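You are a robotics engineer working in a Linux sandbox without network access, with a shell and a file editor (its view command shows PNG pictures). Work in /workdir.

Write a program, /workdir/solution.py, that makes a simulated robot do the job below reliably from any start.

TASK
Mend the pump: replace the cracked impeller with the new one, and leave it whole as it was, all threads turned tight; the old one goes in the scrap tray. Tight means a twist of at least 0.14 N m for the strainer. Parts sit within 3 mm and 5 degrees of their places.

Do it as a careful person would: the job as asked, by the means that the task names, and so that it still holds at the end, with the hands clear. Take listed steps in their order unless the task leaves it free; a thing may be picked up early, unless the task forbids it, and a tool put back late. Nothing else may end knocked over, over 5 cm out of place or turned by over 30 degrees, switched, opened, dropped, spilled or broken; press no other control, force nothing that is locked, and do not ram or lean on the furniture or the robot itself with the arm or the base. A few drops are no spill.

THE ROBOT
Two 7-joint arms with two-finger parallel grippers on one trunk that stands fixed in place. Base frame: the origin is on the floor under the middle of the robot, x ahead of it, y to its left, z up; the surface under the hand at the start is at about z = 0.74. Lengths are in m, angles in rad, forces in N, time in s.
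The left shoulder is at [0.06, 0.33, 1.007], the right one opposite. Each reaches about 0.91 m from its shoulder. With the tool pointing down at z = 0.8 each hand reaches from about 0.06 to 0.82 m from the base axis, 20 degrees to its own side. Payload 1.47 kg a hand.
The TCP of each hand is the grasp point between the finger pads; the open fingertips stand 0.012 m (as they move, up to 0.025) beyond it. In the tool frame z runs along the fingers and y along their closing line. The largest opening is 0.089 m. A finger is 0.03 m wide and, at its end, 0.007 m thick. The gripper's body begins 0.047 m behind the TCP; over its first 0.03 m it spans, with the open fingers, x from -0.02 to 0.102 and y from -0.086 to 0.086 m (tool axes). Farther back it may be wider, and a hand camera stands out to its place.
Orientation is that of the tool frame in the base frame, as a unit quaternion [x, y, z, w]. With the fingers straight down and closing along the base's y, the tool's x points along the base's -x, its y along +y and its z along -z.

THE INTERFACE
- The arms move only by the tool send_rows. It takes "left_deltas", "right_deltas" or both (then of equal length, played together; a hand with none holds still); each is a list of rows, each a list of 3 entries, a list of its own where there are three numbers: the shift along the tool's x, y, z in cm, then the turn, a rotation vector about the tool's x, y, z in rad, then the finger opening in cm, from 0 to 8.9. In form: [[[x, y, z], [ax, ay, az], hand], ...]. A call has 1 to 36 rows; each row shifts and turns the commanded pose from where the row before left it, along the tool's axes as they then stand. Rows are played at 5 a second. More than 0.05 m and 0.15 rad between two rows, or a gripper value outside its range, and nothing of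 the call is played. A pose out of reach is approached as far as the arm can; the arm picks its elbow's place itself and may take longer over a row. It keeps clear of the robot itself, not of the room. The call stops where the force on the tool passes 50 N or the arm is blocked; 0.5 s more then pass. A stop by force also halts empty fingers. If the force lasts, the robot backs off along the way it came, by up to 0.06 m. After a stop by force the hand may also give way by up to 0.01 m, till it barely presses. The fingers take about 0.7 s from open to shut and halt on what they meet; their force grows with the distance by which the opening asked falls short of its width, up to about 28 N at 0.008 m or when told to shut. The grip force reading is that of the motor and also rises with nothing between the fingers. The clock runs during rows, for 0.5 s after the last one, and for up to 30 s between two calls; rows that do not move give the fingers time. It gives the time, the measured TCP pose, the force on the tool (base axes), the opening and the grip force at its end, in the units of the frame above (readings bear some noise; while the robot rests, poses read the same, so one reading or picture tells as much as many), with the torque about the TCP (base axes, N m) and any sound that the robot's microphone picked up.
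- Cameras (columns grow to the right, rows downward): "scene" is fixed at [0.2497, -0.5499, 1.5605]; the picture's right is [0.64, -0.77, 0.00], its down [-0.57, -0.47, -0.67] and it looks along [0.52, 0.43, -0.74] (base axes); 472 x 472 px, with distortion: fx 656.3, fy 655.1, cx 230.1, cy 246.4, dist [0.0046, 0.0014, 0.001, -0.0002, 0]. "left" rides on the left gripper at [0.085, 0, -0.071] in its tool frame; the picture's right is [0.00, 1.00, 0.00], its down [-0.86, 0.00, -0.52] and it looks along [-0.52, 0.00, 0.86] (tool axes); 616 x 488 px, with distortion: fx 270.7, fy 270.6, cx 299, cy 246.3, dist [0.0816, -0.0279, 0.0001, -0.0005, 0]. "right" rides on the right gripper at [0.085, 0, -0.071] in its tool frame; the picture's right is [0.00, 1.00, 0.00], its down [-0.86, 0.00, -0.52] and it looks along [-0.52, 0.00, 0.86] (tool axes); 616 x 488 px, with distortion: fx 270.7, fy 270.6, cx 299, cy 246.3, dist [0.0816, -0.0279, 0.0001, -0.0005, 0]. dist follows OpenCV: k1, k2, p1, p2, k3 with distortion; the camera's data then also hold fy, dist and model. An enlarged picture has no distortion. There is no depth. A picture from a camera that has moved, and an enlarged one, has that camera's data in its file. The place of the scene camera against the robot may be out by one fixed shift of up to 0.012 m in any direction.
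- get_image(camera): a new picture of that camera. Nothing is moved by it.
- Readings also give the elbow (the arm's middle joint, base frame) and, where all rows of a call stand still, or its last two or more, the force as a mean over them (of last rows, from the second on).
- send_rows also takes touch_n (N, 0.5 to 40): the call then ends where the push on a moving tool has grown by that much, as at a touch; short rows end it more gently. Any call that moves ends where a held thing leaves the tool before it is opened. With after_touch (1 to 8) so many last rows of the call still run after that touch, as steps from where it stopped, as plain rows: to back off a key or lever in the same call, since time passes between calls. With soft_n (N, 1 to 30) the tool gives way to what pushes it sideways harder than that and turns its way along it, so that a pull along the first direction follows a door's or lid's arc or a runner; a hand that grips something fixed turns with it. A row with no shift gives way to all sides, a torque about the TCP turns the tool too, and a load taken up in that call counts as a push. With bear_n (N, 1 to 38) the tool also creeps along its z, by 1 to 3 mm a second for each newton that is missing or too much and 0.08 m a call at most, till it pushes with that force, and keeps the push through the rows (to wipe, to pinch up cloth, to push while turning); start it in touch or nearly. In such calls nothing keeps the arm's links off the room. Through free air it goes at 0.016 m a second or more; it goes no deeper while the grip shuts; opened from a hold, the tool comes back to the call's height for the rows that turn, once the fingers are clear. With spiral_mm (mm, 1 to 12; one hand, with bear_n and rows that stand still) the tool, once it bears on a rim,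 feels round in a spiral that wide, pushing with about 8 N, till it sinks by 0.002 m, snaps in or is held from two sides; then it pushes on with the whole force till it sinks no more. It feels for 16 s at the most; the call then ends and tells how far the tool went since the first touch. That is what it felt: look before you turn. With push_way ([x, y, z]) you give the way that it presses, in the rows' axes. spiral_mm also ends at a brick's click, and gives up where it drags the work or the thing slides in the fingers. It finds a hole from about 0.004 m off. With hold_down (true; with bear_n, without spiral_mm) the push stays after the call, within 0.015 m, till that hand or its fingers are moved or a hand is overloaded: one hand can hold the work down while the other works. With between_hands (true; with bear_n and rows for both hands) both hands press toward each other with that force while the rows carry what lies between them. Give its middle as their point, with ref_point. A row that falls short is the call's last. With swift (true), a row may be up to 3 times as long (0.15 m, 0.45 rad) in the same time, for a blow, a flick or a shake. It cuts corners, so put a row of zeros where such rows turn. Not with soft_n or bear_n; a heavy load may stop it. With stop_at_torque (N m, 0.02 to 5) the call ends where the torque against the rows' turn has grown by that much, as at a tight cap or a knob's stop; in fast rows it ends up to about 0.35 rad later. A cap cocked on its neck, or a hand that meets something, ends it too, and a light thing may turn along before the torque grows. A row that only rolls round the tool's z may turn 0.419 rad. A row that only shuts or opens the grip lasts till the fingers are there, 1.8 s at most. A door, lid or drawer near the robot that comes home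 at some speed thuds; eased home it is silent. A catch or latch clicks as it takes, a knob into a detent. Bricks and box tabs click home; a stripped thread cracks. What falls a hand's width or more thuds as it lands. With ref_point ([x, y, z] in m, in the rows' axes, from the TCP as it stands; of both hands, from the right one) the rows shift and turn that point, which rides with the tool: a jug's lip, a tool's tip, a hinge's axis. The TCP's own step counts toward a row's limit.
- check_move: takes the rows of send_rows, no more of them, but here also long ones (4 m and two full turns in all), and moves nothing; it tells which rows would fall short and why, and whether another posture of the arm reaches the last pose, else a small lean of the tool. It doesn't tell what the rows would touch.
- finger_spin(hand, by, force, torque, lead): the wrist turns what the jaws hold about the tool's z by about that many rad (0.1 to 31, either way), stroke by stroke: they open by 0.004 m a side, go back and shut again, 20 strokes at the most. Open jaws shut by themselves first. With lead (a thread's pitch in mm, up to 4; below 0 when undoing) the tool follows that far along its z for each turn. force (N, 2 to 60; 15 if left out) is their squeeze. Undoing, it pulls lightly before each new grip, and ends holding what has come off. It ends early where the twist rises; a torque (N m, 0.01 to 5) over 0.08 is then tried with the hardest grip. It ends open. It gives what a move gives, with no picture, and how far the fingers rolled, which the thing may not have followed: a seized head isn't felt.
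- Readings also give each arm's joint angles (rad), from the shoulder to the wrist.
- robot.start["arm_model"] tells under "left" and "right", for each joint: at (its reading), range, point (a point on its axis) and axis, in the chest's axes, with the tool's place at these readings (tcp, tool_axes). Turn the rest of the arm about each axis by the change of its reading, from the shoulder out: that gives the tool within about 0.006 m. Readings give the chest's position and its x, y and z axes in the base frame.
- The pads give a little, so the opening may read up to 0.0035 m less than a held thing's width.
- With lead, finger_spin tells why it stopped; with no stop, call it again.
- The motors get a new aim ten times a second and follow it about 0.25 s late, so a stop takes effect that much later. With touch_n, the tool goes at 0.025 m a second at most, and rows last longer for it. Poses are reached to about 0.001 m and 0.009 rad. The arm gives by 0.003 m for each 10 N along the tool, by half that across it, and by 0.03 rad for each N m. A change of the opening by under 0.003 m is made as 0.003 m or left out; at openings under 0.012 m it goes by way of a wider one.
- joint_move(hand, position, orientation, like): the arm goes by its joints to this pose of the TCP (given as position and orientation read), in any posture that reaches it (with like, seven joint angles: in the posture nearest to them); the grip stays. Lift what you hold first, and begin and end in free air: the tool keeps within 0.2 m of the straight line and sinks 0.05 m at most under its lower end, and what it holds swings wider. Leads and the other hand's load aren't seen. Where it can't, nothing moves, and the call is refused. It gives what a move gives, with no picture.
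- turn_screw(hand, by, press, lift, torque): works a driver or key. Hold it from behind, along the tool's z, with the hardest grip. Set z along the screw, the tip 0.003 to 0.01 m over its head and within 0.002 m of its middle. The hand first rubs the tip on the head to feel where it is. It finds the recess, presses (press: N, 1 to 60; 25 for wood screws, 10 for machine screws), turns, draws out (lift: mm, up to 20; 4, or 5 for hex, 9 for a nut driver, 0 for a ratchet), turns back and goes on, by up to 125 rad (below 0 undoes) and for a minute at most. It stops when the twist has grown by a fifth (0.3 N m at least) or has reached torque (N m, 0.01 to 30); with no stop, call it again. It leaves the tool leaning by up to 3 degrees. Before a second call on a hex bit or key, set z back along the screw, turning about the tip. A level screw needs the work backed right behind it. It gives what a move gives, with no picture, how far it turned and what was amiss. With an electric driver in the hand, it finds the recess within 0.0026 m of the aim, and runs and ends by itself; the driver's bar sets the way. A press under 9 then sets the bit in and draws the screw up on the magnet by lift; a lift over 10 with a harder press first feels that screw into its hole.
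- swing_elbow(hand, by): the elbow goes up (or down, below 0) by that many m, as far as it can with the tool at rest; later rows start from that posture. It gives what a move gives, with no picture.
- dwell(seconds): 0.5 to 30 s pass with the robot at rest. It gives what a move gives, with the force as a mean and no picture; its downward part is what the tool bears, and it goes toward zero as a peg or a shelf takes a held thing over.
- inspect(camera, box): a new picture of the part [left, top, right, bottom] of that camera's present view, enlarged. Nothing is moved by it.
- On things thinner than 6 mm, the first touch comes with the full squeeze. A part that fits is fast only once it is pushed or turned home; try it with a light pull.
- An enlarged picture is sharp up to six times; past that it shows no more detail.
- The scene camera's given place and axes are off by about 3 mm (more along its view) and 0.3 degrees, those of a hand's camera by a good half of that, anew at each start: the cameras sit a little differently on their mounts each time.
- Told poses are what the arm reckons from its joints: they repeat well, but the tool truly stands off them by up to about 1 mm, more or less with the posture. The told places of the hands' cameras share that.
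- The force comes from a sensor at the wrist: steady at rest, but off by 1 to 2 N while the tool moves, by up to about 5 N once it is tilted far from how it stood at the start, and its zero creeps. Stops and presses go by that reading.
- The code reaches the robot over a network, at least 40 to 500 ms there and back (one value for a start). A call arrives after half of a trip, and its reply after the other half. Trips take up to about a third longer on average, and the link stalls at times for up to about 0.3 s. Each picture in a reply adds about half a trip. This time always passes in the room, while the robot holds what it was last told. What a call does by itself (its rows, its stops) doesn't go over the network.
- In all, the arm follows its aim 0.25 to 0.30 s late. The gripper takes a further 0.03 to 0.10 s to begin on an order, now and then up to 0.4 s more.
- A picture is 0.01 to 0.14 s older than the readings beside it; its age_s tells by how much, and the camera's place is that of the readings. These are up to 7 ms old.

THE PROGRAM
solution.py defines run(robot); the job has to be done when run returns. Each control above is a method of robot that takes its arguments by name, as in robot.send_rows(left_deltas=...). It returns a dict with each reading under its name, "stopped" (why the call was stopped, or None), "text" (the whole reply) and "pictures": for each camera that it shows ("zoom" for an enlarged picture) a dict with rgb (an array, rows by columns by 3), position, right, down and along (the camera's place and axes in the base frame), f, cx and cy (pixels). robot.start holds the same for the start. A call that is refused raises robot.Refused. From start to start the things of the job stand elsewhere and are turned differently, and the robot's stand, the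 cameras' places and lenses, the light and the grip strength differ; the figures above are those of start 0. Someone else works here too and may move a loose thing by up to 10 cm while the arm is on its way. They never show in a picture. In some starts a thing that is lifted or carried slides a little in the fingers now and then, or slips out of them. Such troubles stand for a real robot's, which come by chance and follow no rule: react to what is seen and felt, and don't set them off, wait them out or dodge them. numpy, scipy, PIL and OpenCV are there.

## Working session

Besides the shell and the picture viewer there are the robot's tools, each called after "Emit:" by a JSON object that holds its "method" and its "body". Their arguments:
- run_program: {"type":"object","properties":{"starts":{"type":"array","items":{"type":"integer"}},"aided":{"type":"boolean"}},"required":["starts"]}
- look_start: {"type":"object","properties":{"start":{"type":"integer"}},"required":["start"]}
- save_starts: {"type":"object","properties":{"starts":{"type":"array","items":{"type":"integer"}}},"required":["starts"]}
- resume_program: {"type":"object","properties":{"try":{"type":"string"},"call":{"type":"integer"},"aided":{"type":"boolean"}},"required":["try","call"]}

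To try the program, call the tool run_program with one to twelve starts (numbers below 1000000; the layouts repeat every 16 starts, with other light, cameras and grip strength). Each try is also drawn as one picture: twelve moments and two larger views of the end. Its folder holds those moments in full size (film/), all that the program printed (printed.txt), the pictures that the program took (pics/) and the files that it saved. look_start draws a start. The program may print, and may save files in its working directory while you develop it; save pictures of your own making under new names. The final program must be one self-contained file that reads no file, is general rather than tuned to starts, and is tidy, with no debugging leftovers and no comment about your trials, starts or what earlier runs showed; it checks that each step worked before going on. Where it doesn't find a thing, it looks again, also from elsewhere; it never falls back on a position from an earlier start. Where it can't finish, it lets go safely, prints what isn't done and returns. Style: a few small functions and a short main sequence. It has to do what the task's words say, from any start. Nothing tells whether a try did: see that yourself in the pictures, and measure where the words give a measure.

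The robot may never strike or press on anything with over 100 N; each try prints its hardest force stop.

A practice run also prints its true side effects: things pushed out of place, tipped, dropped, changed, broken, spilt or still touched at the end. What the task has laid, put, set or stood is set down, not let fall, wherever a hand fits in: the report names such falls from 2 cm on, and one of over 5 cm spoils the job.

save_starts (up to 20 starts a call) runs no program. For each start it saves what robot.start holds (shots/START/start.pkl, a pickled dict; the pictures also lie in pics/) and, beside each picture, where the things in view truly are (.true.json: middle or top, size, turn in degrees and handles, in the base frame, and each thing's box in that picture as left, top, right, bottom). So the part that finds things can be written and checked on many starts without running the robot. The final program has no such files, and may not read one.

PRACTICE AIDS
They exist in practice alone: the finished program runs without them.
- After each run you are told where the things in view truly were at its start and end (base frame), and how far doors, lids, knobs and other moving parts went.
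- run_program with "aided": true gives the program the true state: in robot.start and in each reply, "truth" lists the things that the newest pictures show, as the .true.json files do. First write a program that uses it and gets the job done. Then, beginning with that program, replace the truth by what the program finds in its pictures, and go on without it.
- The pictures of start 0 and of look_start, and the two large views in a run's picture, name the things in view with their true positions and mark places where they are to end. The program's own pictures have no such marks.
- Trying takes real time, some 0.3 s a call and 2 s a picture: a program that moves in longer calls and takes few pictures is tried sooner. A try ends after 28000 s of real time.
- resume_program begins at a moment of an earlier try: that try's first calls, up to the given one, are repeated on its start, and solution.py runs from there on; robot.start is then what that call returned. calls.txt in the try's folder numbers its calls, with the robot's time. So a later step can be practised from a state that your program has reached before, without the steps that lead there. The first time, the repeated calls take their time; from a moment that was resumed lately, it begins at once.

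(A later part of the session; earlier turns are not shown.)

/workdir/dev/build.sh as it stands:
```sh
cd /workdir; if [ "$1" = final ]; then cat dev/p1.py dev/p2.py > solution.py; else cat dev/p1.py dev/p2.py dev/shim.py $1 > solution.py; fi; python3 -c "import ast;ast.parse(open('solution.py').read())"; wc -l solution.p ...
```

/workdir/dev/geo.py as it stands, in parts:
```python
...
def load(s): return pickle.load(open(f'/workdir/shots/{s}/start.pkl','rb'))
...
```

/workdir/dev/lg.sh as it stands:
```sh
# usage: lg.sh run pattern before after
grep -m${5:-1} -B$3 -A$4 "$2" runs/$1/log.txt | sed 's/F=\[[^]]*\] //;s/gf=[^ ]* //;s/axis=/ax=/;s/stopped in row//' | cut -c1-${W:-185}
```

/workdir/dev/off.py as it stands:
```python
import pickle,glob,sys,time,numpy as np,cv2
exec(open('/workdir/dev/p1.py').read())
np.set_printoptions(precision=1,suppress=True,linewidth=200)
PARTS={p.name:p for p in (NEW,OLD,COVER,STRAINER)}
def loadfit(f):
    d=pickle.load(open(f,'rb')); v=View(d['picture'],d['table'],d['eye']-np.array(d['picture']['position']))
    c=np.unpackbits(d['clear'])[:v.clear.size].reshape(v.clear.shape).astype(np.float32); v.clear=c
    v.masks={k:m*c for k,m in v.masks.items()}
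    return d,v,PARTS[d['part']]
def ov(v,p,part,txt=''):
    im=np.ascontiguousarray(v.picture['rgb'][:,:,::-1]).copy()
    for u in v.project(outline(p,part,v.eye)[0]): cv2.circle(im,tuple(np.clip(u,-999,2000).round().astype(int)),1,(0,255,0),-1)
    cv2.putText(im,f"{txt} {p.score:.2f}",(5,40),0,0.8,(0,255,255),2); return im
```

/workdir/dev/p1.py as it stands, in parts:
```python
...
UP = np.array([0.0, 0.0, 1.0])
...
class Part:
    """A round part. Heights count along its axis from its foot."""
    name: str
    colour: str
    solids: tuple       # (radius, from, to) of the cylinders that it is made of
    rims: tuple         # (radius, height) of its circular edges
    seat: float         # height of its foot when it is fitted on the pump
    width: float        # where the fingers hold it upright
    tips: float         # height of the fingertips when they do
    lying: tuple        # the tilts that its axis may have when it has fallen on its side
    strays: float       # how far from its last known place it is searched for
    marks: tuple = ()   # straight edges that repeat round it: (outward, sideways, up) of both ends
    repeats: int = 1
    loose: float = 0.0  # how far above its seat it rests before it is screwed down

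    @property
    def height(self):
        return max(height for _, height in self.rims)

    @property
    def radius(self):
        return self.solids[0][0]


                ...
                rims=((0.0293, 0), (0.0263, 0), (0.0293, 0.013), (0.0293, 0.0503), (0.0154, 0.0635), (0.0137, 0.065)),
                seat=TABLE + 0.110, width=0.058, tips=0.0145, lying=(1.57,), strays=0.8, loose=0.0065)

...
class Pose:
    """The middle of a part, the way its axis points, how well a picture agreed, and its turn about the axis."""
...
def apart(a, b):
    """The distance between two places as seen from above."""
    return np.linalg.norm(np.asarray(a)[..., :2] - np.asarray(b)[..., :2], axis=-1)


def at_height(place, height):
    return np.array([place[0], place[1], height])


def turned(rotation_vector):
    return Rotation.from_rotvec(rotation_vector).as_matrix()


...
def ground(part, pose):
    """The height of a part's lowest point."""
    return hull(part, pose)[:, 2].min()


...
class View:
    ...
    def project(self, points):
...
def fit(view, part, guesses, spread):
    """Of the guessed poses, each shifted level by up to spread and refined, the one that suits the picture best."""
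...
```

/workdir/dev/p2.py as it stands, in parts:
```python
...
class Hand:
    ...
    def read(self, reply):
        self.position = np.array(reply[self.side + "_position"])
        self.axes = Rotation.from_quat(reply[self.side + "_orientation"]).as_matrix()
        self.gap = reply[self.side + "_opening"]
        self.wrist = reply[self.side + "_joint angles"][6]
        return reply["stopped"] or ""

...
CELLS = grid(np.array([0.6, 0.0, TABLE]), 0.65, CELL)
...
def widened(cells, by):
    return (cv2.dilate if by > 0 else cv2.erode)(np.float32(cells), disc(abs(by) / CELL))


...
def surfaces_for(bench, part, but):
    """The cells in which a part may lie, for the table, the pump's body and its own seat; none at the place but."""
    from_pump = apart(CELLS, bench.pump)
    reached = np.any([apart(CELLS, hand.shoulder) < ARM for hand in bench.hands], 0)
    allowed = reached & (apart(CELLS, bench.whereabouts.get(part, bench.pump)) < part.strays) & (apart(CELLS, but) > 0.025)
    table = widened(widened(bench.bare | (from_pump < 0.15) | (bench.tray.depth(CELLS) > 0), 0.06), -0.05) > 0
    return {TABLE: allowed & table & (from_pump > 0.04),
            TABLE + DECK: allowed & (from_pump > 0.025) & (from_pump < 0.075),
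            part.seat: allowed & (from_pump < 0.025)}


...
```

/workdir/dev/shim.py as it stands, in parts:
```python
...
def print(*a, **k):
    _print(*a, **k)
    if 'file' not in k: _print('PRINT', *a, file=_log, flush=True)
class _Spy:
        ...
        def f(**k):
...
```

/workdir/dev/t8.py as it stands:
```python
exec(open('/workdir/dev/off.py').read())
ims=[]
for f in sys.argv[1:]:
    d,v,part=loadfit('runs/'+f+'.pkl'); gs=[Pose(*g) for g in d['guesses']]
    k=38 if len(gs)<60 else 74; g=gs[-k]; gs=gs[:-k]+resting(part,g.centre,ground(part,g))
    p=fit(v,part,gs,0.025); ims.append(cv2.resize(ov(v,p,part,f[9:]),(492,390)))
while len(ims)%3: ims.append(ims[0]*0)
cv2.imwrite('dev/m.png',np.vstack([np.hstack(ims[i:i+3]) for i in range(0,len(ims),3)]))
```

```bash
cd /workdir && W=150 sh dev/lg.sh 016_start40 "cracked impeller slipped" 6 6 | grep -v "^    truth.*call\|^--"; echo; W=200 sh dev/lg.sh 016_start41 "did not get to" 12 4 | grep -v "^    truth.*call\|^--"; echo; W=150 sh dev/lg.sh 016_start42 "slipped" 8 1
```

```text
    fit17 #73 cracked impeller [ 0.6208 -0.0906  0.9185] ax=[ 0.03 -0.02  1.  ] score=0.64 err=[ 0.78   -0.5769 -1.4756] tilt=0
#74 t=204 throw_out>scrap>cross r p=[ 0.6288 -0.0591  0.9469] yaw=-61 tilt=0.8 op=0.0248 q=[-0.   0.7  0.7  1.3 -0.4  1.3 -1.4]  {'heard': 'thud'}
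    truth #74 cracked impeller [0.706, -0.03, 0.768] yaw=79.0 tilt=72 z=[0.741, 0.795]
INJECTED DROP
#75 t=205 throw_out>scrap>cross r p=[ 0.6287 -0.059   0.9467] yaw=-61 tilt=0.8 op=0.0 q=[-0.   0.7  0.7  1.3 -0.4  1.3 -1.4]  
    truth #75 cracked impeller [0.808, -0.466, 0.753] yaw=145.0 tilt=129 z=[0.727, 0.779]
PRINT the cracked impeller slipped out of the fingers; trying again
#76 t=206 throw_out>find>viewpoints>rise r p=[ 0.6281 -0.0582  0.9604] yaw=-61 tilt=1.1 op=0.0 q=[-0.   0.7  0.7  1.3 -0.4  1.3 -1.4]  
    truth #76 cracked impeller [0.808, -0.465, 0.753] yaw=141.0 tilt=127 z=[0.727, 0.779]
    fit18 #80 cracked impeller [ 0.4785 -0.1783  0.7558] ax=[ 0.84 -0.54 -0.01] score=0.50 err=[-329.5218  286.6622    2.7907] tilt=127
    fit19 #81 cracked impeller [ 0.51   -0.1959  0.7504] ax=[-0.94  0.35 -0.04] score=0.40 err=[-298.0127  269.0633   -2.638 ] tilt=127
    fit20 #82 cracked impeller [ 0.5654 -0.0252  0.75  ] ax=[ 0.99 -0.01 -0.11] score=0.36 err=[-242.58    439.7736   -3.0476] tilt=127
    fit21 #83 cracked impeller [ 0.6534 -0.1315  0.7564] ax=[ 0.1  -0.95 -0.29] score=0.36 err=[-154.6465  333.4965    3.4156] tilt=127

#68 t=232 throw_out>pick>feel r p=[ 0.6194 -0.0394  0.9072] yaw=-25 tilt=0.2 op=0.0393 q=[ 0.   0.7  0.7  1.4 -0.4  1.2 -2. ]  
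#69 t=234 throw_out>pick r p=[ 0.6196 -0.0393  0.9077] yaw=-25 tilt=0.2 op=0.0147 q=[ 0.   0.7  0.7  1.4 -0.4  1.2 -2. ]  
    truth #69 cracked impeller [0.62, -0.04, 0.88] yaw=-90.0 tilt=0 z=[0.868, 0.891]
#70 t=236 throw_out>pick>rise r p=[ 0.619 -0.039  0.948] yaw=-25 tilt=0.2 op=0.0147 q=[ 0.   0.7  0.7  1.3 -0.4  1.3 -2. ]  
    truth #70 cracked impeller [0.619, -0.04, 0.92] yaw=-90.0 tilt=0 z=[0.908, 0.931]
    truth #71 cracked impeller [0.62, -0.041, 0.92] yaw=-90.0 tilt=0 z=[0.908, 0.931]
    fit17 #72 cracked impeller [ 0.6203 -0.0407  0.9191] ax=[0.03 0.02 1.  ] score=0.63 err=[ 0.2764  0.2728 -0.851 ] tilt=0
    fit18 #72 cracked impeller [ 0.6202 -0.0407  0.9193] ax=[0.03 0.02 1.  ] score=0.63 err=[ 0.2083  0.2948 -0.7397] tilt=0
#73 t=244 throw_out>scrap>cross r p=[0.5818 0.1969 0.8102] yaw=-6 tilt=7.1 op=0.0 q=[ 0.6  1.2  0.6  0.8 -0.6  1.2 -2.1] STOP  20 (right hand): the held thing left the tool; the commanded pose is now 
    truth #73 cracked impeller [0.585, 0.2, 0.755] yaw=-77.0 tilt=0 z=[0.744, 0.767]
PRINT the cracked impeller slipped out of the fingers; trying again
#74 t=246 throw_out>find>viewpoints>rise r p=[0.5811 0.1963 0.8238] yaw=-6 tilt=7.0 op=0.0 q=[ 0.6  1.2  0.6  0.8 -0.6  1.2 -2.1] STOP  1 (right hand): the held thing left the tool; the commanded pose
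PRINT the right hand did not get to [0.582 0.197 0.96 ]:  1 (right hand): the held thing left the tool; the commanded pose is now the measured one; trying again
#75 t=248 throw_out>find>viewpoints>rise r p=[0.5807 0.1968 0.9595] yaw=-6 tilt=12.5 op=0.0 q=[ 0.6  1.   0.6  0.8 -0.5  1.3 -2.1]  
    fit19 #79 cracked impeller [0.3187 0.1159 0.7561] ax=[-0.95 -0.31 -0.07] score=0.36 err=[-266.2994  -84.0841    1.1447] tilt=0
    fit20 #80 cracked impeller [0.6315 0.0645 0.7591] ax=[ 0.8  -0.6   0.01] score=0.53 err=[  46.4566 -135.5484    4.0859] tilt=0
    fit21 #81 cracked impeller [ 0.5734 -0.0005  0.7533] ax=[-0.78 -0.03 -0.62] score=0.30 err=[ -11.6293 -200.492    -1.7287] tilt=0

    fit7 #32 strainer [ 0.6204 -0.0898  0.9344] ax=[-0.01  0.    1.  ] score=0.66 err=[0.3507 0.1755 0.362 ] tilt=0
#33 t=145 take_off>set_aside>cross>rise r p=[ 0.6203 -0.0896  0.9496] yaw=14 tilt=0.0 op=0.058 q=[-0.   0.6  0.6  1.4 -0.3  1.3 -2.8]  
    truth #33 strainer [0.62, -0.09, 0.944] yaw=-68.0 tilt=0 z=[0.911, 0.976]
#34 t=148 take_off>set_aside>cross r p=[ 0.5594 -0.1497  0.9335] yaw=0 tilt=0.1 op=0.068 q=[-0.2  0.3  0.6  1.8 -0.2  1.1 -2.7]  {'heard': 'thud'}
    truth #34 strainer [0.259, -0.167, 0.781] yaw=-95.0 tilt=86 z=[0.749, 0.813]
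INJECTED DROP
#35 t=149 take_off>set_aside>cross r p=[ 0.5592 -0.1492  0.933 ] yaw=0 tilt=0.1 op=0.0 q=[-0.2  0.3  0.6  1.8 -0.2  1.1 -2.7]  {'heard': 'thud'}
    truth #35 strainer [0.161, -0.165, 0.074] yaw=-96.0 tilt=90 z=[0.046, 0.103]
PRINT the strainer slipped out of the fingers; trying again
#36 t=150 take_off>find>viewpoints>rise r p=[ 0.5597 -0.1492  0.9602] yaw=0 tilt=0.1 op=0.0 q=[-0.2  0.2  0.6  1.8 -0.2  1.1 -2.7]  
```

```bash
cd /workdir && python3 - <<'E'
def sub(f, a, b):
    s = open(f).read(); assert s.count(a) == 1, (a, s.count(a)); open(f, 'w').write(s.replace(a, b))
p1, p2 = 'dev/p1.py', 'dev/p2.py'
sub(p2, """    allowed = reached & (apart(CELLS, bench.whereabouts.get(part, bench.pump)) < part.strays) & (apart(CELLS, but) > 0.025)
""", """    near = apart(CELLS, bench.whereabouts.get(part, bench.pump)) < part.strays
    allowed = reached & (near | (widened(bench.bare, -0.01) > 0)) & (apart(CELLS, but) > 0.025)
""")
sub(p1, "# how far from its last known place it is searched for", "# farther than this from its last place, it can only lie where the table was bare")
E
sh dev/build.sh
```

```text
1080 solution.py
```

Emit:
{"method": "run_program", "body": {"starts": [100,101,102,103,104,105,106,107,108,109,110,111], "aided": true}}

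```text
start 100: the program ran to its end; ended at 481 s after 164 calls; force stops 0; side effects: none; picture: runs/017_start100/film.png
truly, at the start (base frame, m): new impeller middle [0.473, -0.183, 0.751], turned -25.0 degrees; pump cover middle [0.67, -0.14, 0.878], turned -90.0 degrees; strainer middle [0.67, -0.14, 0.883], turned -90.0 degrees; scrap tray top [0.693, 0.069, 0.744], turned -51.0 degrees; call insert middle [0.365, 0.02, 0.771], turned -86.0 degrees
truly, at the end (base frame, m): pump cover middle [0.67, -0.14, 0.878], turned 0.0 degrees; strainer middle [0.67, -0.14, 0.883], turned 72.0 degrees; cracked impeller middle [0.693, 0.069, 0.755], turned -145.0 degrees; scrap tray top [0.693, 0.069, 0.744], turned -51.0 degrees; leaflet middle [0.924, -0.145, 0.873], turned -94.0 degrees; scrap tray middle [0.693, 0.069, 0.751], turned -51.0 degrees; call insert middle [0.365, 0.02, 0.771], turned -86.0 degrees
the pump cover is not where it was thought to be; trying again
The pump is mended.

start 101: the program ran to its end; ended at 563 s after 187 calls; force stops 0; side effects: none; picture: runs/017_start101/film.png
truly, at the start (base frame, m): new impeller middle [0.741, -0.034, 0.751], turned -9.0 degrees; pump cover middle [0.62, -0.04, 0.878], turned -90.0 degrees; strainer middle [0.62, -0.04, 0.883], turned -90.0 degrees; scrap tray top [0.74, 0.15, 0.744], turned -80.0 degrees; call insert middle [0.315, 0.12, 0.771], turned -86.0 degrees
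truly, at the end (base frame, m): new impeller middle [0.62, -0.04, 0.879], turned -30.0 degrees; pump cover middle [0.62, -0.04, 0.878], turned -90.0 degrees; strainer middle [0.62, -0.04, 0.883], turned -100.0 degrees; cracked impeller middle [0.738, 0.145, 0.755], turned -77.0 degrees; scrap tray top [0.74, 0.15, 0.744], turned -80.0 degrees; scrap tray middle [0.74, 0.15, 0.751], turned -80.0 degrees; leaflet middle [0.927, 0.019, 0.873], turned -88.0 degrees; call insert middle [0.315, 0.12, 0.771], turned -86.0 degrees
The pump is mended.

start 102: the program ran to its end; ended at 617 s after 234 calls; force stops 0; side effects: none; picture: runs/017_start102/film.png
truly, at the start (base frame, m): new impeller middle [0.652, -0.196, 0.751], turned 161.0 degrees; pump cover middle [0.57, 0.01, 0.878], turned -90.0 degrees; strainer middle [0.57, 0.01, 0.883], turned -90.0 degrees; scrap tray top [0.556, 0.198, 0.744], turned -67.0 degrees; call insert middle [0.265, 0.17, 0.771], turned -86.0 degrees; scrap tray middle [0.556, 0.198, 0.751], turned -67.0 degrees; mouthpiece middle [0.55, -0.39, 0.754], turned -90.0 degrees
truly, at the end (base frame, m): pump cover middle [0.57, 0.01, 0.878], turned -45.0 degrees; strainer middle [0.57, 0.01, 0.883], turned -3.0 degrees; cracked impeller middle [0.544, 0.199, 0.755], turned -84.0 degrees; scrap tray top [0.556, 0.198, 0.744], turned -67.0 degrees; leaflet middle [0.784, 0.095, 0.873], turned -90.0 degrees; scrap tray middle [0.556, 0.198, 0.751], turned -67.0 degrees; call insert middle [0.265, 0.17, 0.771], turned -86.0 degrees; call barrel middle [0.52, -0.47, 0.776], turned -90.0 degrees; mouthpiece middle [0.55, -0.39, 0.754], turned -90.0 degrees
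the cracked impeller slipped out of the fingers; trying again
the new impeller is not where it was thought to be; trying again
the new impeller slipped out of the fingers; trying again
The pump is mended.

start 103: the program ran to its end; ended at 469 s after 164 calls; force stops 0; side effects: none; picture: runs/017_start103/film.png
truly, at the start (base frame, m): new impeller middle [0.594, -0.135, 0.751], turned -106.0 degrees; pump cover middle [0.62, 0.06, 0.878], turned -90.0 degrees; strainer middle [0.62, 0.06, 0.883], turned -90.0 degrees; scrap tray top [0.676, 0.309, 0.744], turned -67.0 degrees; call insert middle [0.315, 0.22, 0.771], turned -86.0 degrees; mouthpiece middle [0.6, -0.34, 0.754], turned -90.0 degrees; scrap tray middle [0.676, 0.309, 0.751], turned -67.0 degrees
truly, at the end (base frame, m): pump cover middle [0.62, 0.059, 0.878], turned -4.0 degrees; strainer middle [0.62, 0.06, 0.883], turned -13.0 degrees; cracked impeller middle [0.683, 0.288, 0.755], turned -4.0 degrees; leaflet middle [0.892, 0.042, 0.873], turned -79.0 degrees; scrap tray middle [0.676, 0.309, 0.751], turned -67.0 degrees; call insert middle [0.315, 0.22, 0.771], turned -86.0 degrees; call barrel middle [0.57, -0.42, 0.776], turned -90.0 degrees
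the cracked impeller slipped out of the fingers; trying again
The pump is mended.

start 104: the program ran to its end; ended at 614 s after 254 calls; force stops 0; side effects: none; picture: runs/017_start104/film.png
truly, at the start (base frame, m): new impeller middle [0.714, -0.151, 0.751], turned -175.0 degrees; pump cover middle [0.62, -0.09, 0.878], turned -90.0 degrees; strainer middle [0.62, -0.09, 0.883], turned -90.0 degrees; scrap tray top [0.666, 0.08, 0.744], turned -86.0 degrees; call insert middle [0.315, 0.07, 0.771], turned -86.0 degrees
truly, at the end (base frame, m): new impeller middle [0.62, -0.09, 0.879], turned 30.0 degrees; pump cover middle [0.62, -0.09, 0.878], turned -90.0 degrees; strainer middle [0.374, -0.209, 0.773], turned -33.0 degrees; cracked impeller middle [0.667, 0.08, 0.755], turned -54.0 degrees; scrap tray top [0.666, 0.08, 0.744], turned -86.0 degrees; call insert middle [0.315, 0.07, 0.771], turned -86.0 degrees; scrap tray middle [0.666, 0.08, 0.751], turned -86.0 degrees
the strainer slipped out of the fingers; trying again
the right hand did not get to [ 0.503 -0.208  0.96 ]: stopped in row 7 (right hand): the held thing left the tool; the commanded pose is now the measured one; trying again
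Stopped, as the strainer was not found. Not done: screw the strainer on.

start 105: the program ran to its end; ended at 448 s after 151 calls; force stops 0; side effects: none; picture: runs/017_start105/film.png
truly, at the start (base frame, m): new impeller middle [0.522, -0.332, 0.751], turned -113.0 degrees; pump cover middle [0.62, -0.04, 0.878], turned -90.0 degrees; strainer middle [0.62, -0.04, 0.883], turned -90.0 degrees; scrap tray top [0.589, 0.203, 0.744], turned -89.0 degrees; call insert middle [0.315, 0.12, 0.771], turned -86.0 degrees
truly, at the end (base frame, m): pump cover middle [0.619, -0.04, 0.878], turned -90.0 degrees; strainer middle [0.62, -0.04, 0.883], turned -124.0 degrees; cracked impeller middle [0.59, 0.2, 0.755], turned -74.0 degrees; scrap tray top [0.589, 0.203, 0.744], turned -89.0 degrees; leaflet middle [0.84, 0.076, 0.873], turned -88.0 degrees; scrap tray middle [0.589, 0.203, 0.751], turned -89.0 degrees; call insert middle [0.315, 0.12, 0.771], turned -86.0 degrees
The pump is mended.

start 106: the program ran to its end; ended at 518 s after 172 calls; force stops 0; side effects: none; picture: runs/017_start106/film.png
truly, at the start (base frame, m): new impeller middle [0.604, -0.221, 0.751], turned 23.0 degrees; pump cover middle [0.62, -0.09, 0.878], turned -90.0 degrees; strainer middle [0.62, -0.09, 0.883], turned -90.0 degrees; scrap tray top [0.678, 0.12, 0.744], turned -90.0 degrees; call insert middle [0.315, 0.07, 0.771], turned -86.0 degrees
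truly, at the end (base frame, m): pump cover middle [0.621, -0.09, 0.878], turned 46.0 degrees; strainer middle [0.62, -0.09, 0.883], turned -78.0 degrees; cracked impeller middle [0.673, 0.119, 0.755], turned -71.0 degrees; scrap tray top [0.678, 0.12, 0.744], turned -90.0 degrees; scrap tray middle [0.678, 0.12, 0.751], turned -90.0 degrees; leaflet middle [0.923, -0.053, 0.873], turned -103.0 degrees; call insert middle [0.315, 0.07, 0.771], turned -86.0 degrees
The pump is mended.

start 107: the program ran to its end; ended at 457 s after 152 calls; force stops 0; side effects: none; picture: runs/017_start107/film.png
truly, at the start (base frame, m): new impeller middle [0.599, -0.298, 0.751], turned 99.0 degrees; pump cover middle [0.67, -0.04, 0.878], turned -90.0 degrees; strainer middle [0.67, -0.04, 0.883], turned -90.0 degrees; scrap tray top [0.618, 0.16, 0.744], turned -59.0 degrees; call insert middle [0.365, 0.12, 0.771], turned -86.0 degrees; scrap tray middle [0.618, 0.16, 0.751], turned -59.0 degrees
truly, at the end (base frame, m): pump cover middle [0.669, -0.04, 0.878], turned -89.0 degrees; strainer middle [0.67, -0.04, 0.883], turned -169.0 degrees; cracked impeller middle [0.618, 0.159, 0.755], turned -39.0 degrees; scrap tray top [0.618, 0.16, 0.744], turned -59.0 degrees; leaflet middle [0.915, -0.114, 0.873], turned -91.0 degrees; scrap tray middle [0.618, 0.16, 0.751], turned -59.0 degrees; call insert middle [0.365, 0.12, 0.771], turned -86.0 degrees
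the strainer has slid in the fingers
The pump is mended.

start 108: the program ran to its end; ended at 490 s after 168 calls; force stops 0; side effects: none; picture: runs/017_start108/film.png
truly, at the start (base frame, m): new impeller middle [0.676, -0.199, 0.751], turned -12.0 degrees; pump cover middle [0.67, 0.01, 0.878], turned -90.0 degrees; strainer middle [0.67, 0.01, 0.883], turned -90.0 degrees; scrap tray top [0.625, 0.195, 0.744], turned -72.0 degrees; call insert middle [0.365, 0.17, 0.771], turned -86.0 degrees
truly, at the end (base frame, m): pump cover middle [0.67, 0.01, 0.878], turned -89.0 degrees; strainer middle [0.67, 0.01, 0.883], turned -28.0 degrees; cracked impeller middle [0.636, 0.19, 0.755], turned -86.0 degrees; scrap tray top [0.625, 0.195, 0.744], turned -72.0 degrees; leaflet middle [0.899, 0.133, 0.873], turned -88.0 degrees; scrap tray middle [0.625, 0.195, 0.751], turned -72.0 degrees; call insert middle [0.365, 0.17, 0.771], turned -86.0 degrees
The pump is mended.

start 109: the program ran to its end; ended at 509 s after 159 calls; force stops 0; side effects: none; picture: runs/017_start109/film.png
truly, at the start (base frame, m): new impeller middle [0.528, 0.005, 0.751], turned 106.0 degrees; pump cover middle [0.67, 0.01, 0.878], turned -90.0 degrees; strainer middle [0.67, 0.01, 0.883], turned -90.0 degrees; scrap tray top [0.692, 0.235, 0.744], turned -115.0 degrees; call insert middle [0.365, 0.17, 0.771], turned -86.0 degrees
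truly, at the end (base frame, m): pump cover middle [0.67, 0.01, 0.878], turned -44.0 degrees; strainer middle [0.67, 0.01, 0.883], turned -46.0 degrees; cracked impeller middle [0.692, 0.236, 0.755], turned -47.0 degrees; scrap tray top [0.692, 0.235, 0.744], turned -115.0 degrees; leaflet middle [0.933, 0.121, 0.873], turned -81.0 degrees; scrap tray middle [0.692, 0.235, 0.751], turned -115.0 degrees; call insert middle [0.365, 0.17, 0.771], turned -86.0 degrees
the scrap tray has been moved
The pump is mended.

start 110: the program ran to its end; ended at 484 s after 151 calls; force stops 0; side effects: none; picture: runs/017_start110/film.png
truly, at the start (base frame, m): new impeller middle [0.708, -0.219, 0.751], turned 90.0 degrees; pump cover middle [0.62, -0.09, 0.878], turned -90.0 degrees; strainer middle [0.62, -0.09, 0.883], turned -90.0 degrees; scrap tray top [0.627, 0.149, 0.744], turned -90.0 degrees; call insert middle [0.315, 0.07, 0.771], turned -86.0 degrees
truly, at the end (base frame, m): pump cover middle [0.62, -0.09, 0.878], turned -90.0 degrees; strainer middle [0.62, -0.09, 0.883], turned -90.0 degrees; cracked impeller middle [0.626, 0.143, 0.755], turned -59.0 degrees; scrap tray top [0.627, 0.149, 0.744], turned -90.0 degrees; leaflet middle [0.903, -0.147, 0.873], turned -86.0 degrees; scrap tray middle [0.627, 0.149, 0.751], turned -90.0 degrees; call insert middle [0.315, 0.07, 0.771], turned -86.0 degrees
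The pump is mended.

start 111: the program ran to its end; ended at 480 s after 153 calls; force stops 0; side effects: none; picture: runs/017_start111/film.png
truly, at the start (base frame, m): new impeller middle [0.634, -0.062, 0.751], turned -49.0 degrees; pump cover middle [0.67, 0.06, 0.878], turned -90.0 degrees; strainer middle [0.67, 0.06, 0.883], turned -90.0 degrees; scrap tray top [0.606, 0.289, 0.744], turned -66.0 degrees; call insert middle [0.365, 0.22, 0.771], turned -86.0 degrees; scrap tray middle [0.606, 0.289, 0.751], turned -66.0 degrees
truly, at the end (base frame, m): pump cover middle [0.671, 0.059, 0.878], turned -45.0 degrees; strainer middle [0.67, 0.06, 0.883], turned -108.0 degrees; cracked impeller middle [0.596, 0.304, 0.755], turned -57.0 degrees; scrap tray top [0.606, 0.289, 0.744], turned -66.0 degrees; leaflet middle [0.913, 0.043, 0.873], turned -98.0 degrees; scrap tray middle [0.606, 0.289, 0.751], turned -66.0 degrees; call insert middle [0.365, 0.22, 0.771], turned -86.0 degrees
The pump is mended.
```

```bash
cd /workdir && W=160 sh dev/lg.sh 017_start104 "strainer slipped" 8 34 | grep -v "^    truth.*call\|^--"
```

```text
#156 t=389 close_up>pick>rise r p=[ 0.5017 -0.2114  0.8161] yaw=-94 tilt=0.3 op=0.0572 q=[-0.6  0.3  0.8  2.3 -0.3  0.7 -1. ]  
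    truth #156 strainer [0.501, -0.211, 0.812] yaw=-145.0 tilt=0 z=[0.78, 0.845]
    fit48 #158 strainer [ 0.5014 -0.2141  0.8081] ax=[ 0.01 -0.04  1.  ] score=0.37 err=[ 0.4364 -3.1332 -3.9056] tilt=0
    fit49 #158 strainer [ 0.5014 -0.2117  0.8123] ax=[-0. -0.  1.] score=0.67 err=[ 0.4463 -0.6915  0.2567] tilt=0
#159 t=391 close_up>screw_on>mount>cross>rise r p=[ 0.5013 -0.211   0.823 ] yaw=-94 tilt=0.3 op=0.0572 q=[-0.6  0.3  0.9  2.3 -0.3  0.7 -1. ]  
    truth #159 strainer [0.503, -0.21, 0.773] yaw=-154.0 tilt=0 z=[0.74, 0.806]
#160 t=392 close_up>screw_on>mount>cross r p=[ 0.5034 -0.2084  0.8272] yaw=-93 tilt=0.2 op=0.0312 q=[-0.6  0.3  0.9  2.2 -0.3  0.7 -1. ] STOP  1 (right hand): t
    truth #160 strainer [0.503, -0.207, 0.776] yaw=-154.0 tilt=0 z=[0.743, 0.808]
PRINT the strainer slipped out of the fingers; trying again
#161 t=394 close_up>pick>approach>find>viewpoints>rise r p=[ 0.5025 -0.2088  0.9609] yaw=-93 tilt=0.3 op=0.0 q=[-0.7 -0.   0.9  2.1  0.   1.1 -1.3] STOP  7 (rig
    truth #161 strainer [0.343, -0.21, 0.772] yaw=-87.0 tilt=91 z=[0.733, 0.811]
PRINT the right hand did not get to [ 0.503 -0.208  0.96 ]:  7 (right hand): the held thing left the tool; the commanded pose is now the measured one; trying ag
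    truth #162 strainer [0.336, -0.21, 0.78] yaw=-27.0 tilt=152 z=[0.734, 0.827]
    truth #163 strainer [0.345, -0.21, 0.773] yaw=-24.0 tilt=178 z=[0.739, 0.807]
    truth #164 strainer [0.364, -0.209, 0.776] yaw=-27.0 tilt=152 z=[0.729, 0.822]
    truth #165 strainer [0.374, -0.209, 0.773] yaw=-33.0 tilt=135 z=[0.723, 0.823]
    fit50 #165 strainer [ 0.3864 -0.2054  0.7727] ax=[-0.01 -0.12 -0.99] score=0.38 err=[12.4225  3.5523 -0.2595] tilt=135
    fit51 #166 strainer [ 0.5722 -0.3829  0.7767] ax=[-1.   -0.04  0.09] score=0.29 err=[ 198.2343 -173.8844    3.7006] tilt=135
    fit52 #167 strainer [ 0.8599 -0.2343  0.7742] ax=[-0.56  0.67  0.49] score=0.28 err=[485.9134 -25.3351   1.1566] tilt=135
    fit53 #168 strainer [ 0.2079 -0.203   0.7697] ax=[ 0.99 -0.15 -0.01] score=0.17 err=[-166.0519    6.0214   -3.2542] tilt=135
    fit54 #169 strainer [ 0.1008 -0.5425  0.7695] ax=[-0.76  0.65  0.01] score=0.36 err=[-273.1714 -333.5319   -3.4662] tilt=135
    fit55 #170 strainer [ 0.6545 -0.5201  0.768 ] ax=[-0.97 -0.23  0.02] score=0.05 err=[ 280.5055 -311.0786   -5.006 ] tilt=135
#171 t=414 close_up>pick>approach>find>viewpoints>cross>rise r p=[ 0.502  -0.2089  0.9934] yaw=-93 tilt=0.2 op=0.0 q=[-0.7 -0.1  0.9  2.   0.1  1.2 -1.3]  
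#172 t=416 close_up>pick>approach>find>viewpoints>cross r p=[ 0.44   -0.0908  1.0607] yaw=-19 tilt=0.1 op=0.0 q=[-0.4 -0.2  0.9  1.9  0.1  1.4 -2.3]  
    fit56 #176 strainer [ 0.3839 -0.2054  0.771 ] ax=[-0.   -0.04 -1.  ] score=0.33 err=[ 9.9063  3.6379 -2.0019] tilt=135
    fit57 #177 strainer [ 0.5932 -0.4883  0.7691] ax=[-0.35  0.94 -0.04] score=0.11 err=[ 219.1593 -279.2858   -3.9356] tilt=135
    fit58 #178 strainer [ 0.507  -0.3551  0.7683] ax=[ 0.94  0.35 -0.03] score=0.28 err=[ 132.9559 -146.057    -4.7366] tilt=135
    fit59 #179 strainer [ 0.8699 -0.246   0.7612] ax=[-0.56  0.68  0.47] score=0.25 err=[495.9424 -36.9762 -11.7907] tilt=135
    fit60 #180 strainer [ 0.6645 -0.5894  0.7667] ax=[ 0.92  0.39 -0.  ] score=0.16 err=[ 290.472  -380.3956   -6.281 ] tilt=135
#181 t=438 close_up>pick>approach>find>viewpoints>cross r p=[ 0.5805 -0.2314  1.06  ] yaw=147 tilt=0.2 op=0.0 q=[-0.5  0.2  0.8  1.6 -0.2  1.4  0.9]  
    fit61 #185 strainer [ 0.3933 -0.2074  0.7702] ax=[-0.08  0.13 -0.99] score=0.45 err=[19.3371  1.6026 -2.7792] tilt=135
    fit62 #186 strainer [ 0.7367 -0.561   0.7695] ax=[0.92 0.38 0.02] score=0.27 err=[ 362.7183 -351.9836   -3.4761] tilt=135
    fit63 #187 strainer [ 0.5868 -0.4926  0.7693] ax=[-0.05  1.   -0.03] score=0.27 err=[ 212.7888 -283.5915   -3.7108] tilt=135
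    fit64 #188 strainer [ 0.8722 -0.2487  0.7642] ax=[-0.52  0.58  0.63] score=0.42 err=[498.2248 -39.6855  -8.7681] tilt=135
    fit65 #189 strainer [ 0.198  -0.4169  0.7573] ax=[ 0.36 -0.93 -0.  ] score=0.30 err=[-176.0494 -207.8849  -15.7122] tilt=135
    fit66 #190 strainer [ 0.1488 -0.5565  0.7666] ax=[ 0.42 -0.91  0.02] score=0.55 err=[-225.2263 -347.5167   -6.377 ] tilt=135
    fit67 #191 strainer [0.5408 0.5498 0.7702] ax=[-0.99 -0.17 -0.01] score=0.46 err=[166.8436 758.7846  -2.7757] tilt=135
#192 t=465 close_up>pick>approach>find>cross r p=[ 0.2993 -0.3603  1.1192] yaw=-36 tilt=0.3 op=0.0 q=[-0.2 -0.8  0.   2.2  0.   1.7 -2.7]  
#193 t=473 close_up>pick>approach>find>cross l p=[0.4764 0.5016 1.0081] yaw=-79 tilt=0.3 op=0.0828 q=[-0.4 -0.1  0.   2.   0.   1.2  1.4]  
#194 t=476 close_up>pick>approach>find>cross l p=[0.5405 0.5521 0.9676] yaw=10 tilt=0.2 op=0.0828 q=[-0.4  0.2 -0.   1.8  0.   1.2  2.9]  
    fit68 #196 strainer [0.5675 0.5436 0.7691] ax=[ 0.07 -0.99  0.12] score=0.00 err=[193.4753 752.5957  -3.8555] tilt=135
#197 t=486 close_up>pick>approach>find>viewpoints>cross l p=[0.3634 0.412  1.0774] yaw=124 tilt=0.1 op=0.0828 q=[-0.  -0.6 -0.2  2.2 -0.1  1.5 -1.1]  
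#198 t=489 close_up>pick>approach>find>viewpoints>cross l p=[0.2991 0.3604 1.1177] yaw=36 tilt=0.1 op=0.0828 q=[ 0.4 -0.8 -0.3  2.2 -0.2  1.7 -2.4]  
```

```bash
cd /workdir && sed -i 's/tips=0.0145, lying=(1.57,)/tips=0.0145, lying=(1.57, 2.33)/' dev/p1.py && python3 dev/t8.py 017_start104/fit50 017_start104/fit56 017_start104/fit61 017_start104/fit66 017_start104/fit67 017_start104/fit64; W=170 sh dev/lg.sh 017_start109 "tray has been moved" 3 6
```

```text
    fit15 #67 cracked impeller [0.6705 0.0099 0.9188] ax=[0.03 0.02 1.  ] score=0.62 err=[ 0.4939 -0.1408 -0.1594] tilt=0
#68 t=226 throw_out>scrap>cross l p=[0.6921 0.2268 0.8205] yaw=65 tilt=0.3 op=0.0147 q=[ 0.   0.7  0.2  1.4 -0.2  1.  -1.8]  
    truth #68 cracked impeller [0.692, 0.227, 0.793] yaw=-48.0 tilt=0 z=[0.781, 0.805]
PRINT the scrap tray has been moved
#70 t=232 throw_out>scrap>find_tray>viewpoints>rise l p=[0.6918 0.2269 0.9597] yaw=65 tilt=0.3 op=0.0147 q=[ 0.   0.6  0.2  1.2 -0.1  1.3 -1.8]  
    truth #70 cracked impeller [0.692, 0.227, 0.932] yaw=-48.0 tilt=0 z=[0.92, 0.944]
#74 t=238 throw_out>scrap>cross l p=[0.6921 0.2361 0.9462] yaw=66 tilt=0.2 op=0.0147 q=[ 0.   0.6  0.2  1.2 -0.1  1.3 -1.8]  
    truth #74 cracked impeller [0.692, 0.236, 0.918] yaw=-47.0 tilt=0 z=[0.907, 0.93]
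#76 t=246 throw_out>scrap>put_down>feel l p=[0.6925 0.2365 0.8741] yaw=66 tilt=0.2 op=0.0147 q=[ 0.   0.7  0.2  1.4 -0.1  1.1 -1.8]  
    truth #76 cracked impeller [0.692, 0.237, 0.846] yaw=-47.0 tilt=0 z=[0.835, 0.858]
```

View /workdir/dev/m.png

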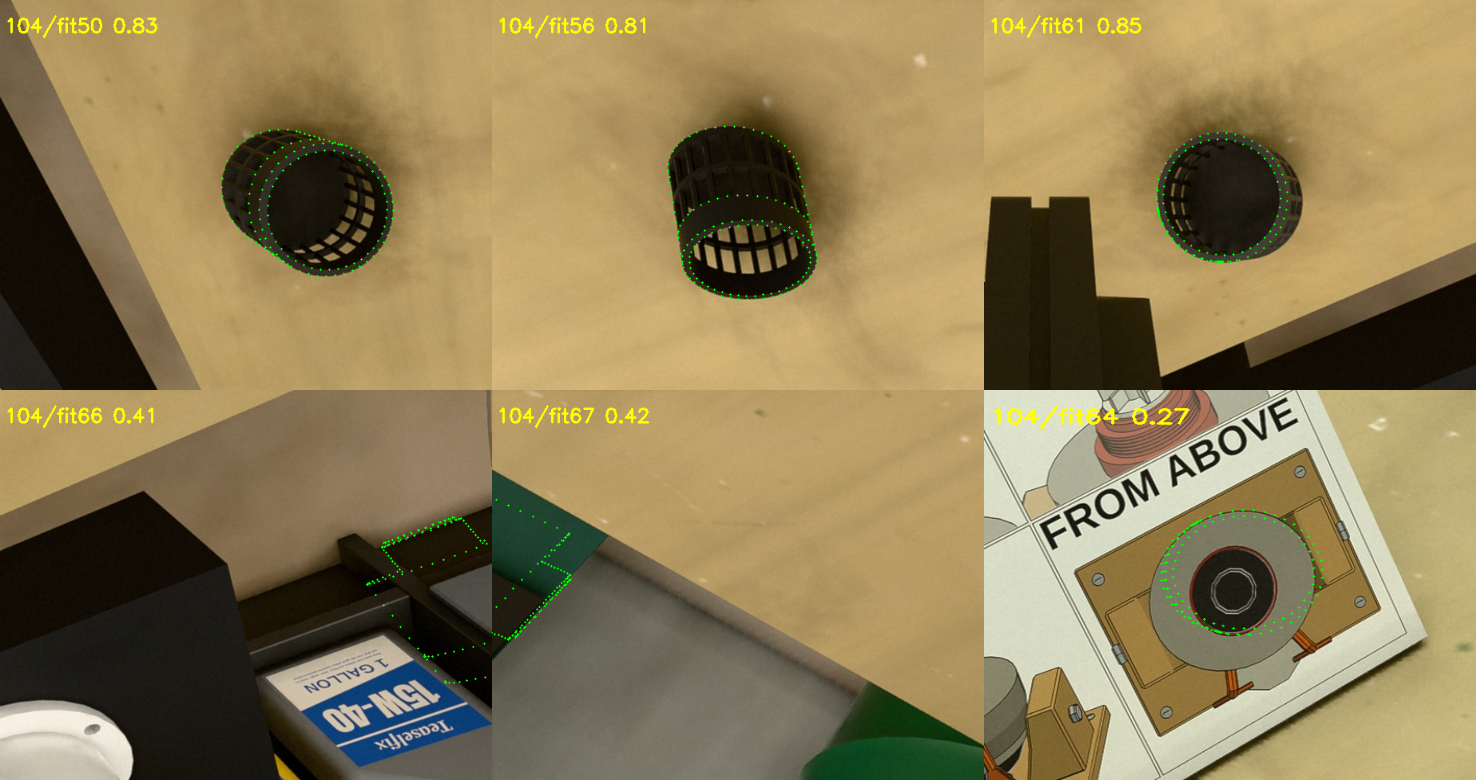

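```bash
cd /workdir && cat > dev/t10.py <<'E'
exec(open('/workdir/dev/off.py').read())
import random
from multiprocessing import Pool
cv2.setNumThreads(1)
def sphere(part, place, level):
    axes=[turned(a*UP)@turned([0,t,0])@UP for t in np.linspace(0,np.pi,13) for a in np.linspace(0,2*np.pi,1+round(30*np.sin(t)),endpoint=False)]
    return [Pose(at_height(place, level - ground(part, Pose(0 * UP, axis))), axis) for axis in axes]
def job(f):
    d,v,part=loadfit(f); gs=[Pose(*g) for g in d['guesses']]
    if len(gs) not in (38,74,42,78) or d['truth'] is None: return None
    k=38 if len(gs)<60 else 74; g=gs[-k]; out=[]
    for fn in (resting,sphere):
        t=time.time(); p=fit(v,part,gs[:-k]+fn(part,g.centre,ground(part,g)),d['spread'])
        u=v.project(np.array([p.centre,d['truth']['centre']])); px=(p.centre-v.eye)@v.axes[2]/v.picture['f']
        out+= [p.score, np.degrees(p.tilt), np.linalg.norm(u[0]-u[1])*px, time.time()-t]
    return (f[5:-4],part.name,d['truth']['tilt'],len(gs)-k,*out)
fs=sorted(glob.glob('runs/01[567]_*/fit*.pkl')); random.seed(1); random.shuffle(fs)
with Pool(2) as P: R=[r for r in P.map(job,fs[:330]) if r]
pickle.dump(R,open('/tmp/t10.pkl','wb'))
for name in PARTS:
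    T=[r for r in R if r[1]==name and min(r[6],r[10])<0.008]; F=[r for r in R if r[1]==name and min(r[6],r[10])>0.03]
    print(name,len(T),len(F))
    for lab,i in (('list',4),('sphere',8)):
        print('  ',lab,'true',np.round(100*np.percentile([r[i] for r in T],[0,10,50])),'false',np.round(100*np.percentile([r[i] for r in F] or [0],[50,90,100])),'t',np.mean([r[i+3] for r in T]).round(2))
    for r in T:
        if abs(r[4]-r[8])>0.05 or abs(r[5]-r[9])>8: print('     ',r[0],r[2],np.round([100*r[4],r[5],100*r[8],r[9]]))
E
OMP_NUM_THREADS=1 OPENBLAS_NUM_THREADS=1 timeout 570 python3 dev/t10.py
```

```text
(no output)
```

```bash
cd /workdir && sed -i 's/fs\[:330\]/fs[:int(sys.argv[1])]/; s/^with Pool(2) as P: R=\[r for r in P.map(job,\(.*\)) if r\]/R=[r for r in map(job,\1) if r]/' dev/t10.py && time OMP_NUM_THREADS=1 OPENBLAS_NUM_THREADS=1 timeout 570 python3 dev/t10.py 20; nproc; uptime
```

```text
new impeller 2 1
   list true [75. 75. 76.] false [34. 34. 34.] t 2.44
   sphere true [75. 75. 76.] false [43. 43. 43.] t 6.57
cracked impeller 0 8
2
 07:09:57 up  2:40,  0 users,  load average: 1.03, 1.72, 3.07Traceback (most recent call last):
  File "/workdir/dev/t10.py", line 24, in <module>
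    print('  ',lab,'true',np.round(100*np.percentile([r[i] for r in T],[0,10,50])),'false',np.round(100*np.percentile([r[i] for r in F] or [0],[50,90,100])),'t',np.mean([r[i+3] for r in T]).round(2))
                                       ~~~~~~~~~~~~~^^^^^^^^^^^^^^^^^^^^^^^^^^^^^
    return _quantile_unchecked(
        a, q, axis, out, overwrite_input, method, keepdims, weights)
    return _ureduce(a,
                    func=_quantile_ureduce_func,
    ...<5 lines>...
                    overwrite_input=overwrite_input,
                    method=method)
    r = func(a, **kwargs)
    result = _quantile(arr,
                       quantiles=q,
    ...<2 lines>...
                       out=out,
                       weights=wgt)
    slices_having_nans = np.isnan(arr[-1, ...])
                                  ~~~^^^^^^^^^
IndexError: index -1 is out of bounds for axis 0 with size 0

real	1m49.807s
user	1m48.130s
sys	0m1.604s
```

```bash
cd /workdir && python3 - <<'E'
s=open('dev/t10.py').read()
i=s.index("R=[r for r in map"); 
s=s[:i]+"""k=int(sys.argv[1]); R=[]
for f in fs[k::2][:int(sys.argv[2])]:
    r=job(f)
    if r: R.append(r); pickle.dump(R,open(f'/tmp/t10_{k}.pkl','wb'))
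"""
open('dev/t10.py','w').write(s)
open('dev/t11.py','w').write("""
import pickle,numpy as np
R=sum((pickle.load(open(f'/tmp/t10_{k}.pkl','rb')) for k in (0,1)),[])
for name in sorted({r[1] for r in R}):
    T=[r for r in R if r[1]==name and min(r[6],r[10])<0.008]; F=[r for r in R if r[1]==name and min(r[6],r[10])>0.03]
    print(name,len(T),len(F))
    for lab,i in (('list',4),('sphere',8)):
        print('  ',lab,'true',np.round(100*np.percentile([r[i] for r in T] or [0],[0,10,50])),'false',np.round(100*np.percentile([r[i] for r in F] or [0],[50,90,100])),'t',np.mean([r[i+3] for r in T]).round(2))
    for r in T:
        if abs(r[4]-r[8])>0.05 or abs(r[5]-r[9])>8 or r[8]<0.58: print('     ',r[0],r[2],r[3],np.round([100*r[4],r[5],100*r[8],r[9]]))
    for r in F:
        if r[8]>0.5: print('     false',r[0],r[3],np.round([100*r[4],r[5],100*r[8],r[9]]))
""")
E
export OMP_NUM_THREADS=1 OPENBLAS_NUM_THREADS=1; (timeout 1100 python3 dev/t10.py 0 400 & timeout 1100 python3 dev/t10.py 1 400; wait); python3 dev/t11.py
```

```text
Still running in the background as job /tmp/bash_jobs.1000/93f8e96e86e4 (pid 4488).
```

```bash
cat /tmp/bash_jobs.1000/93f8e96e86e4/stdout /tmp/bash_jobs.1000/93f8e96e86e4/stderr | cut -c1-150
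```

```text
cracked impeller 14 71
   list true [ 9. 42. 71.] false [36. 50. 58.] t 3.65
   sphere true [52. 56. 70.] false [45. 56. 65.] t 10.57
      015_start40/fit307 99 4 [ 9. 95. 61. 74.]
      015_start40/fit233 99 0 [ 71.  98.  52. 166.]
      015_start40/fit276 99 4 [ 32. 100.  63.  74.]
      015_start40/fit55 99 0 [ 70.  98.  53. 165.]
     false 015_start40/fit278 0 [ 36. 106.  52.  72.]
     false 016_start40/fit63 0 [ 40. 105.  52.  90.]
     false 015_start40/fit303 0 [ 43. 109.  53.  72.]
     false 015_start35/fit187 0 [ 50. 174.  50. 171.]
     false 015_start40/fit121 4 [ 46. 138.  51. 136.]
     false 015_start40/fit222 0 [29. 97. 58. 74.]
     false 017_start102/fit30 0 [ 16. 126.  65.  33.]
     false 015_start40/fit119 0 [ 36. 106.  52.  72.]
     false 015_start35/fit207 0 [37. 93. 56. 54.]
     false 015_start38/fit80 4 [56.  4. 56.  4.]
     false 015_start40/fit132 4 [ 56. 143.  62. 148.]
     false 015_start35/fit66 0 [ 58. 171.  59. 161.]
     false 015_start38/fit114 0 [ 49. 143.  58.  32.]
     false 015_start35/fit70 0 [ 41. 101.  61.  79.]
     false 015_start35/fit124 0 [ 56. 141.  55. 152.]
     false 016_start41/fit35 0 [54. 90. 53. 89.]
     false 015_start40/fit193 0 [ 51. 162.  52. 145.]
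     false 016_start41/fit28 0 [ 41. 133.  55.  90.]
     false 015_start35/fit30 0 [36. 96. 51. 93.]
     false 015_start35/fit23 0 [ 52. 128.  51.  57.]
new impeller 9 2
   list true [68. 69. 77.] false [17. 31. 34.] t 3.41
   sphere true [68. 69. 77.] false [22. 39. 43.] t 9.09
pump cover 13 0
   list true [82. 85. 87.] false [0. 0. 0.] t 1.56
   sphere true [82. 85. 87.] false [0. 0. 0.] t 6.22
strainer 20 16
   list true [66. 68. 74.] false [19. 29. 37.] t 3.08
   sphere true [66. 68. 74.] false [21. 40. 44.] t 9.05
```

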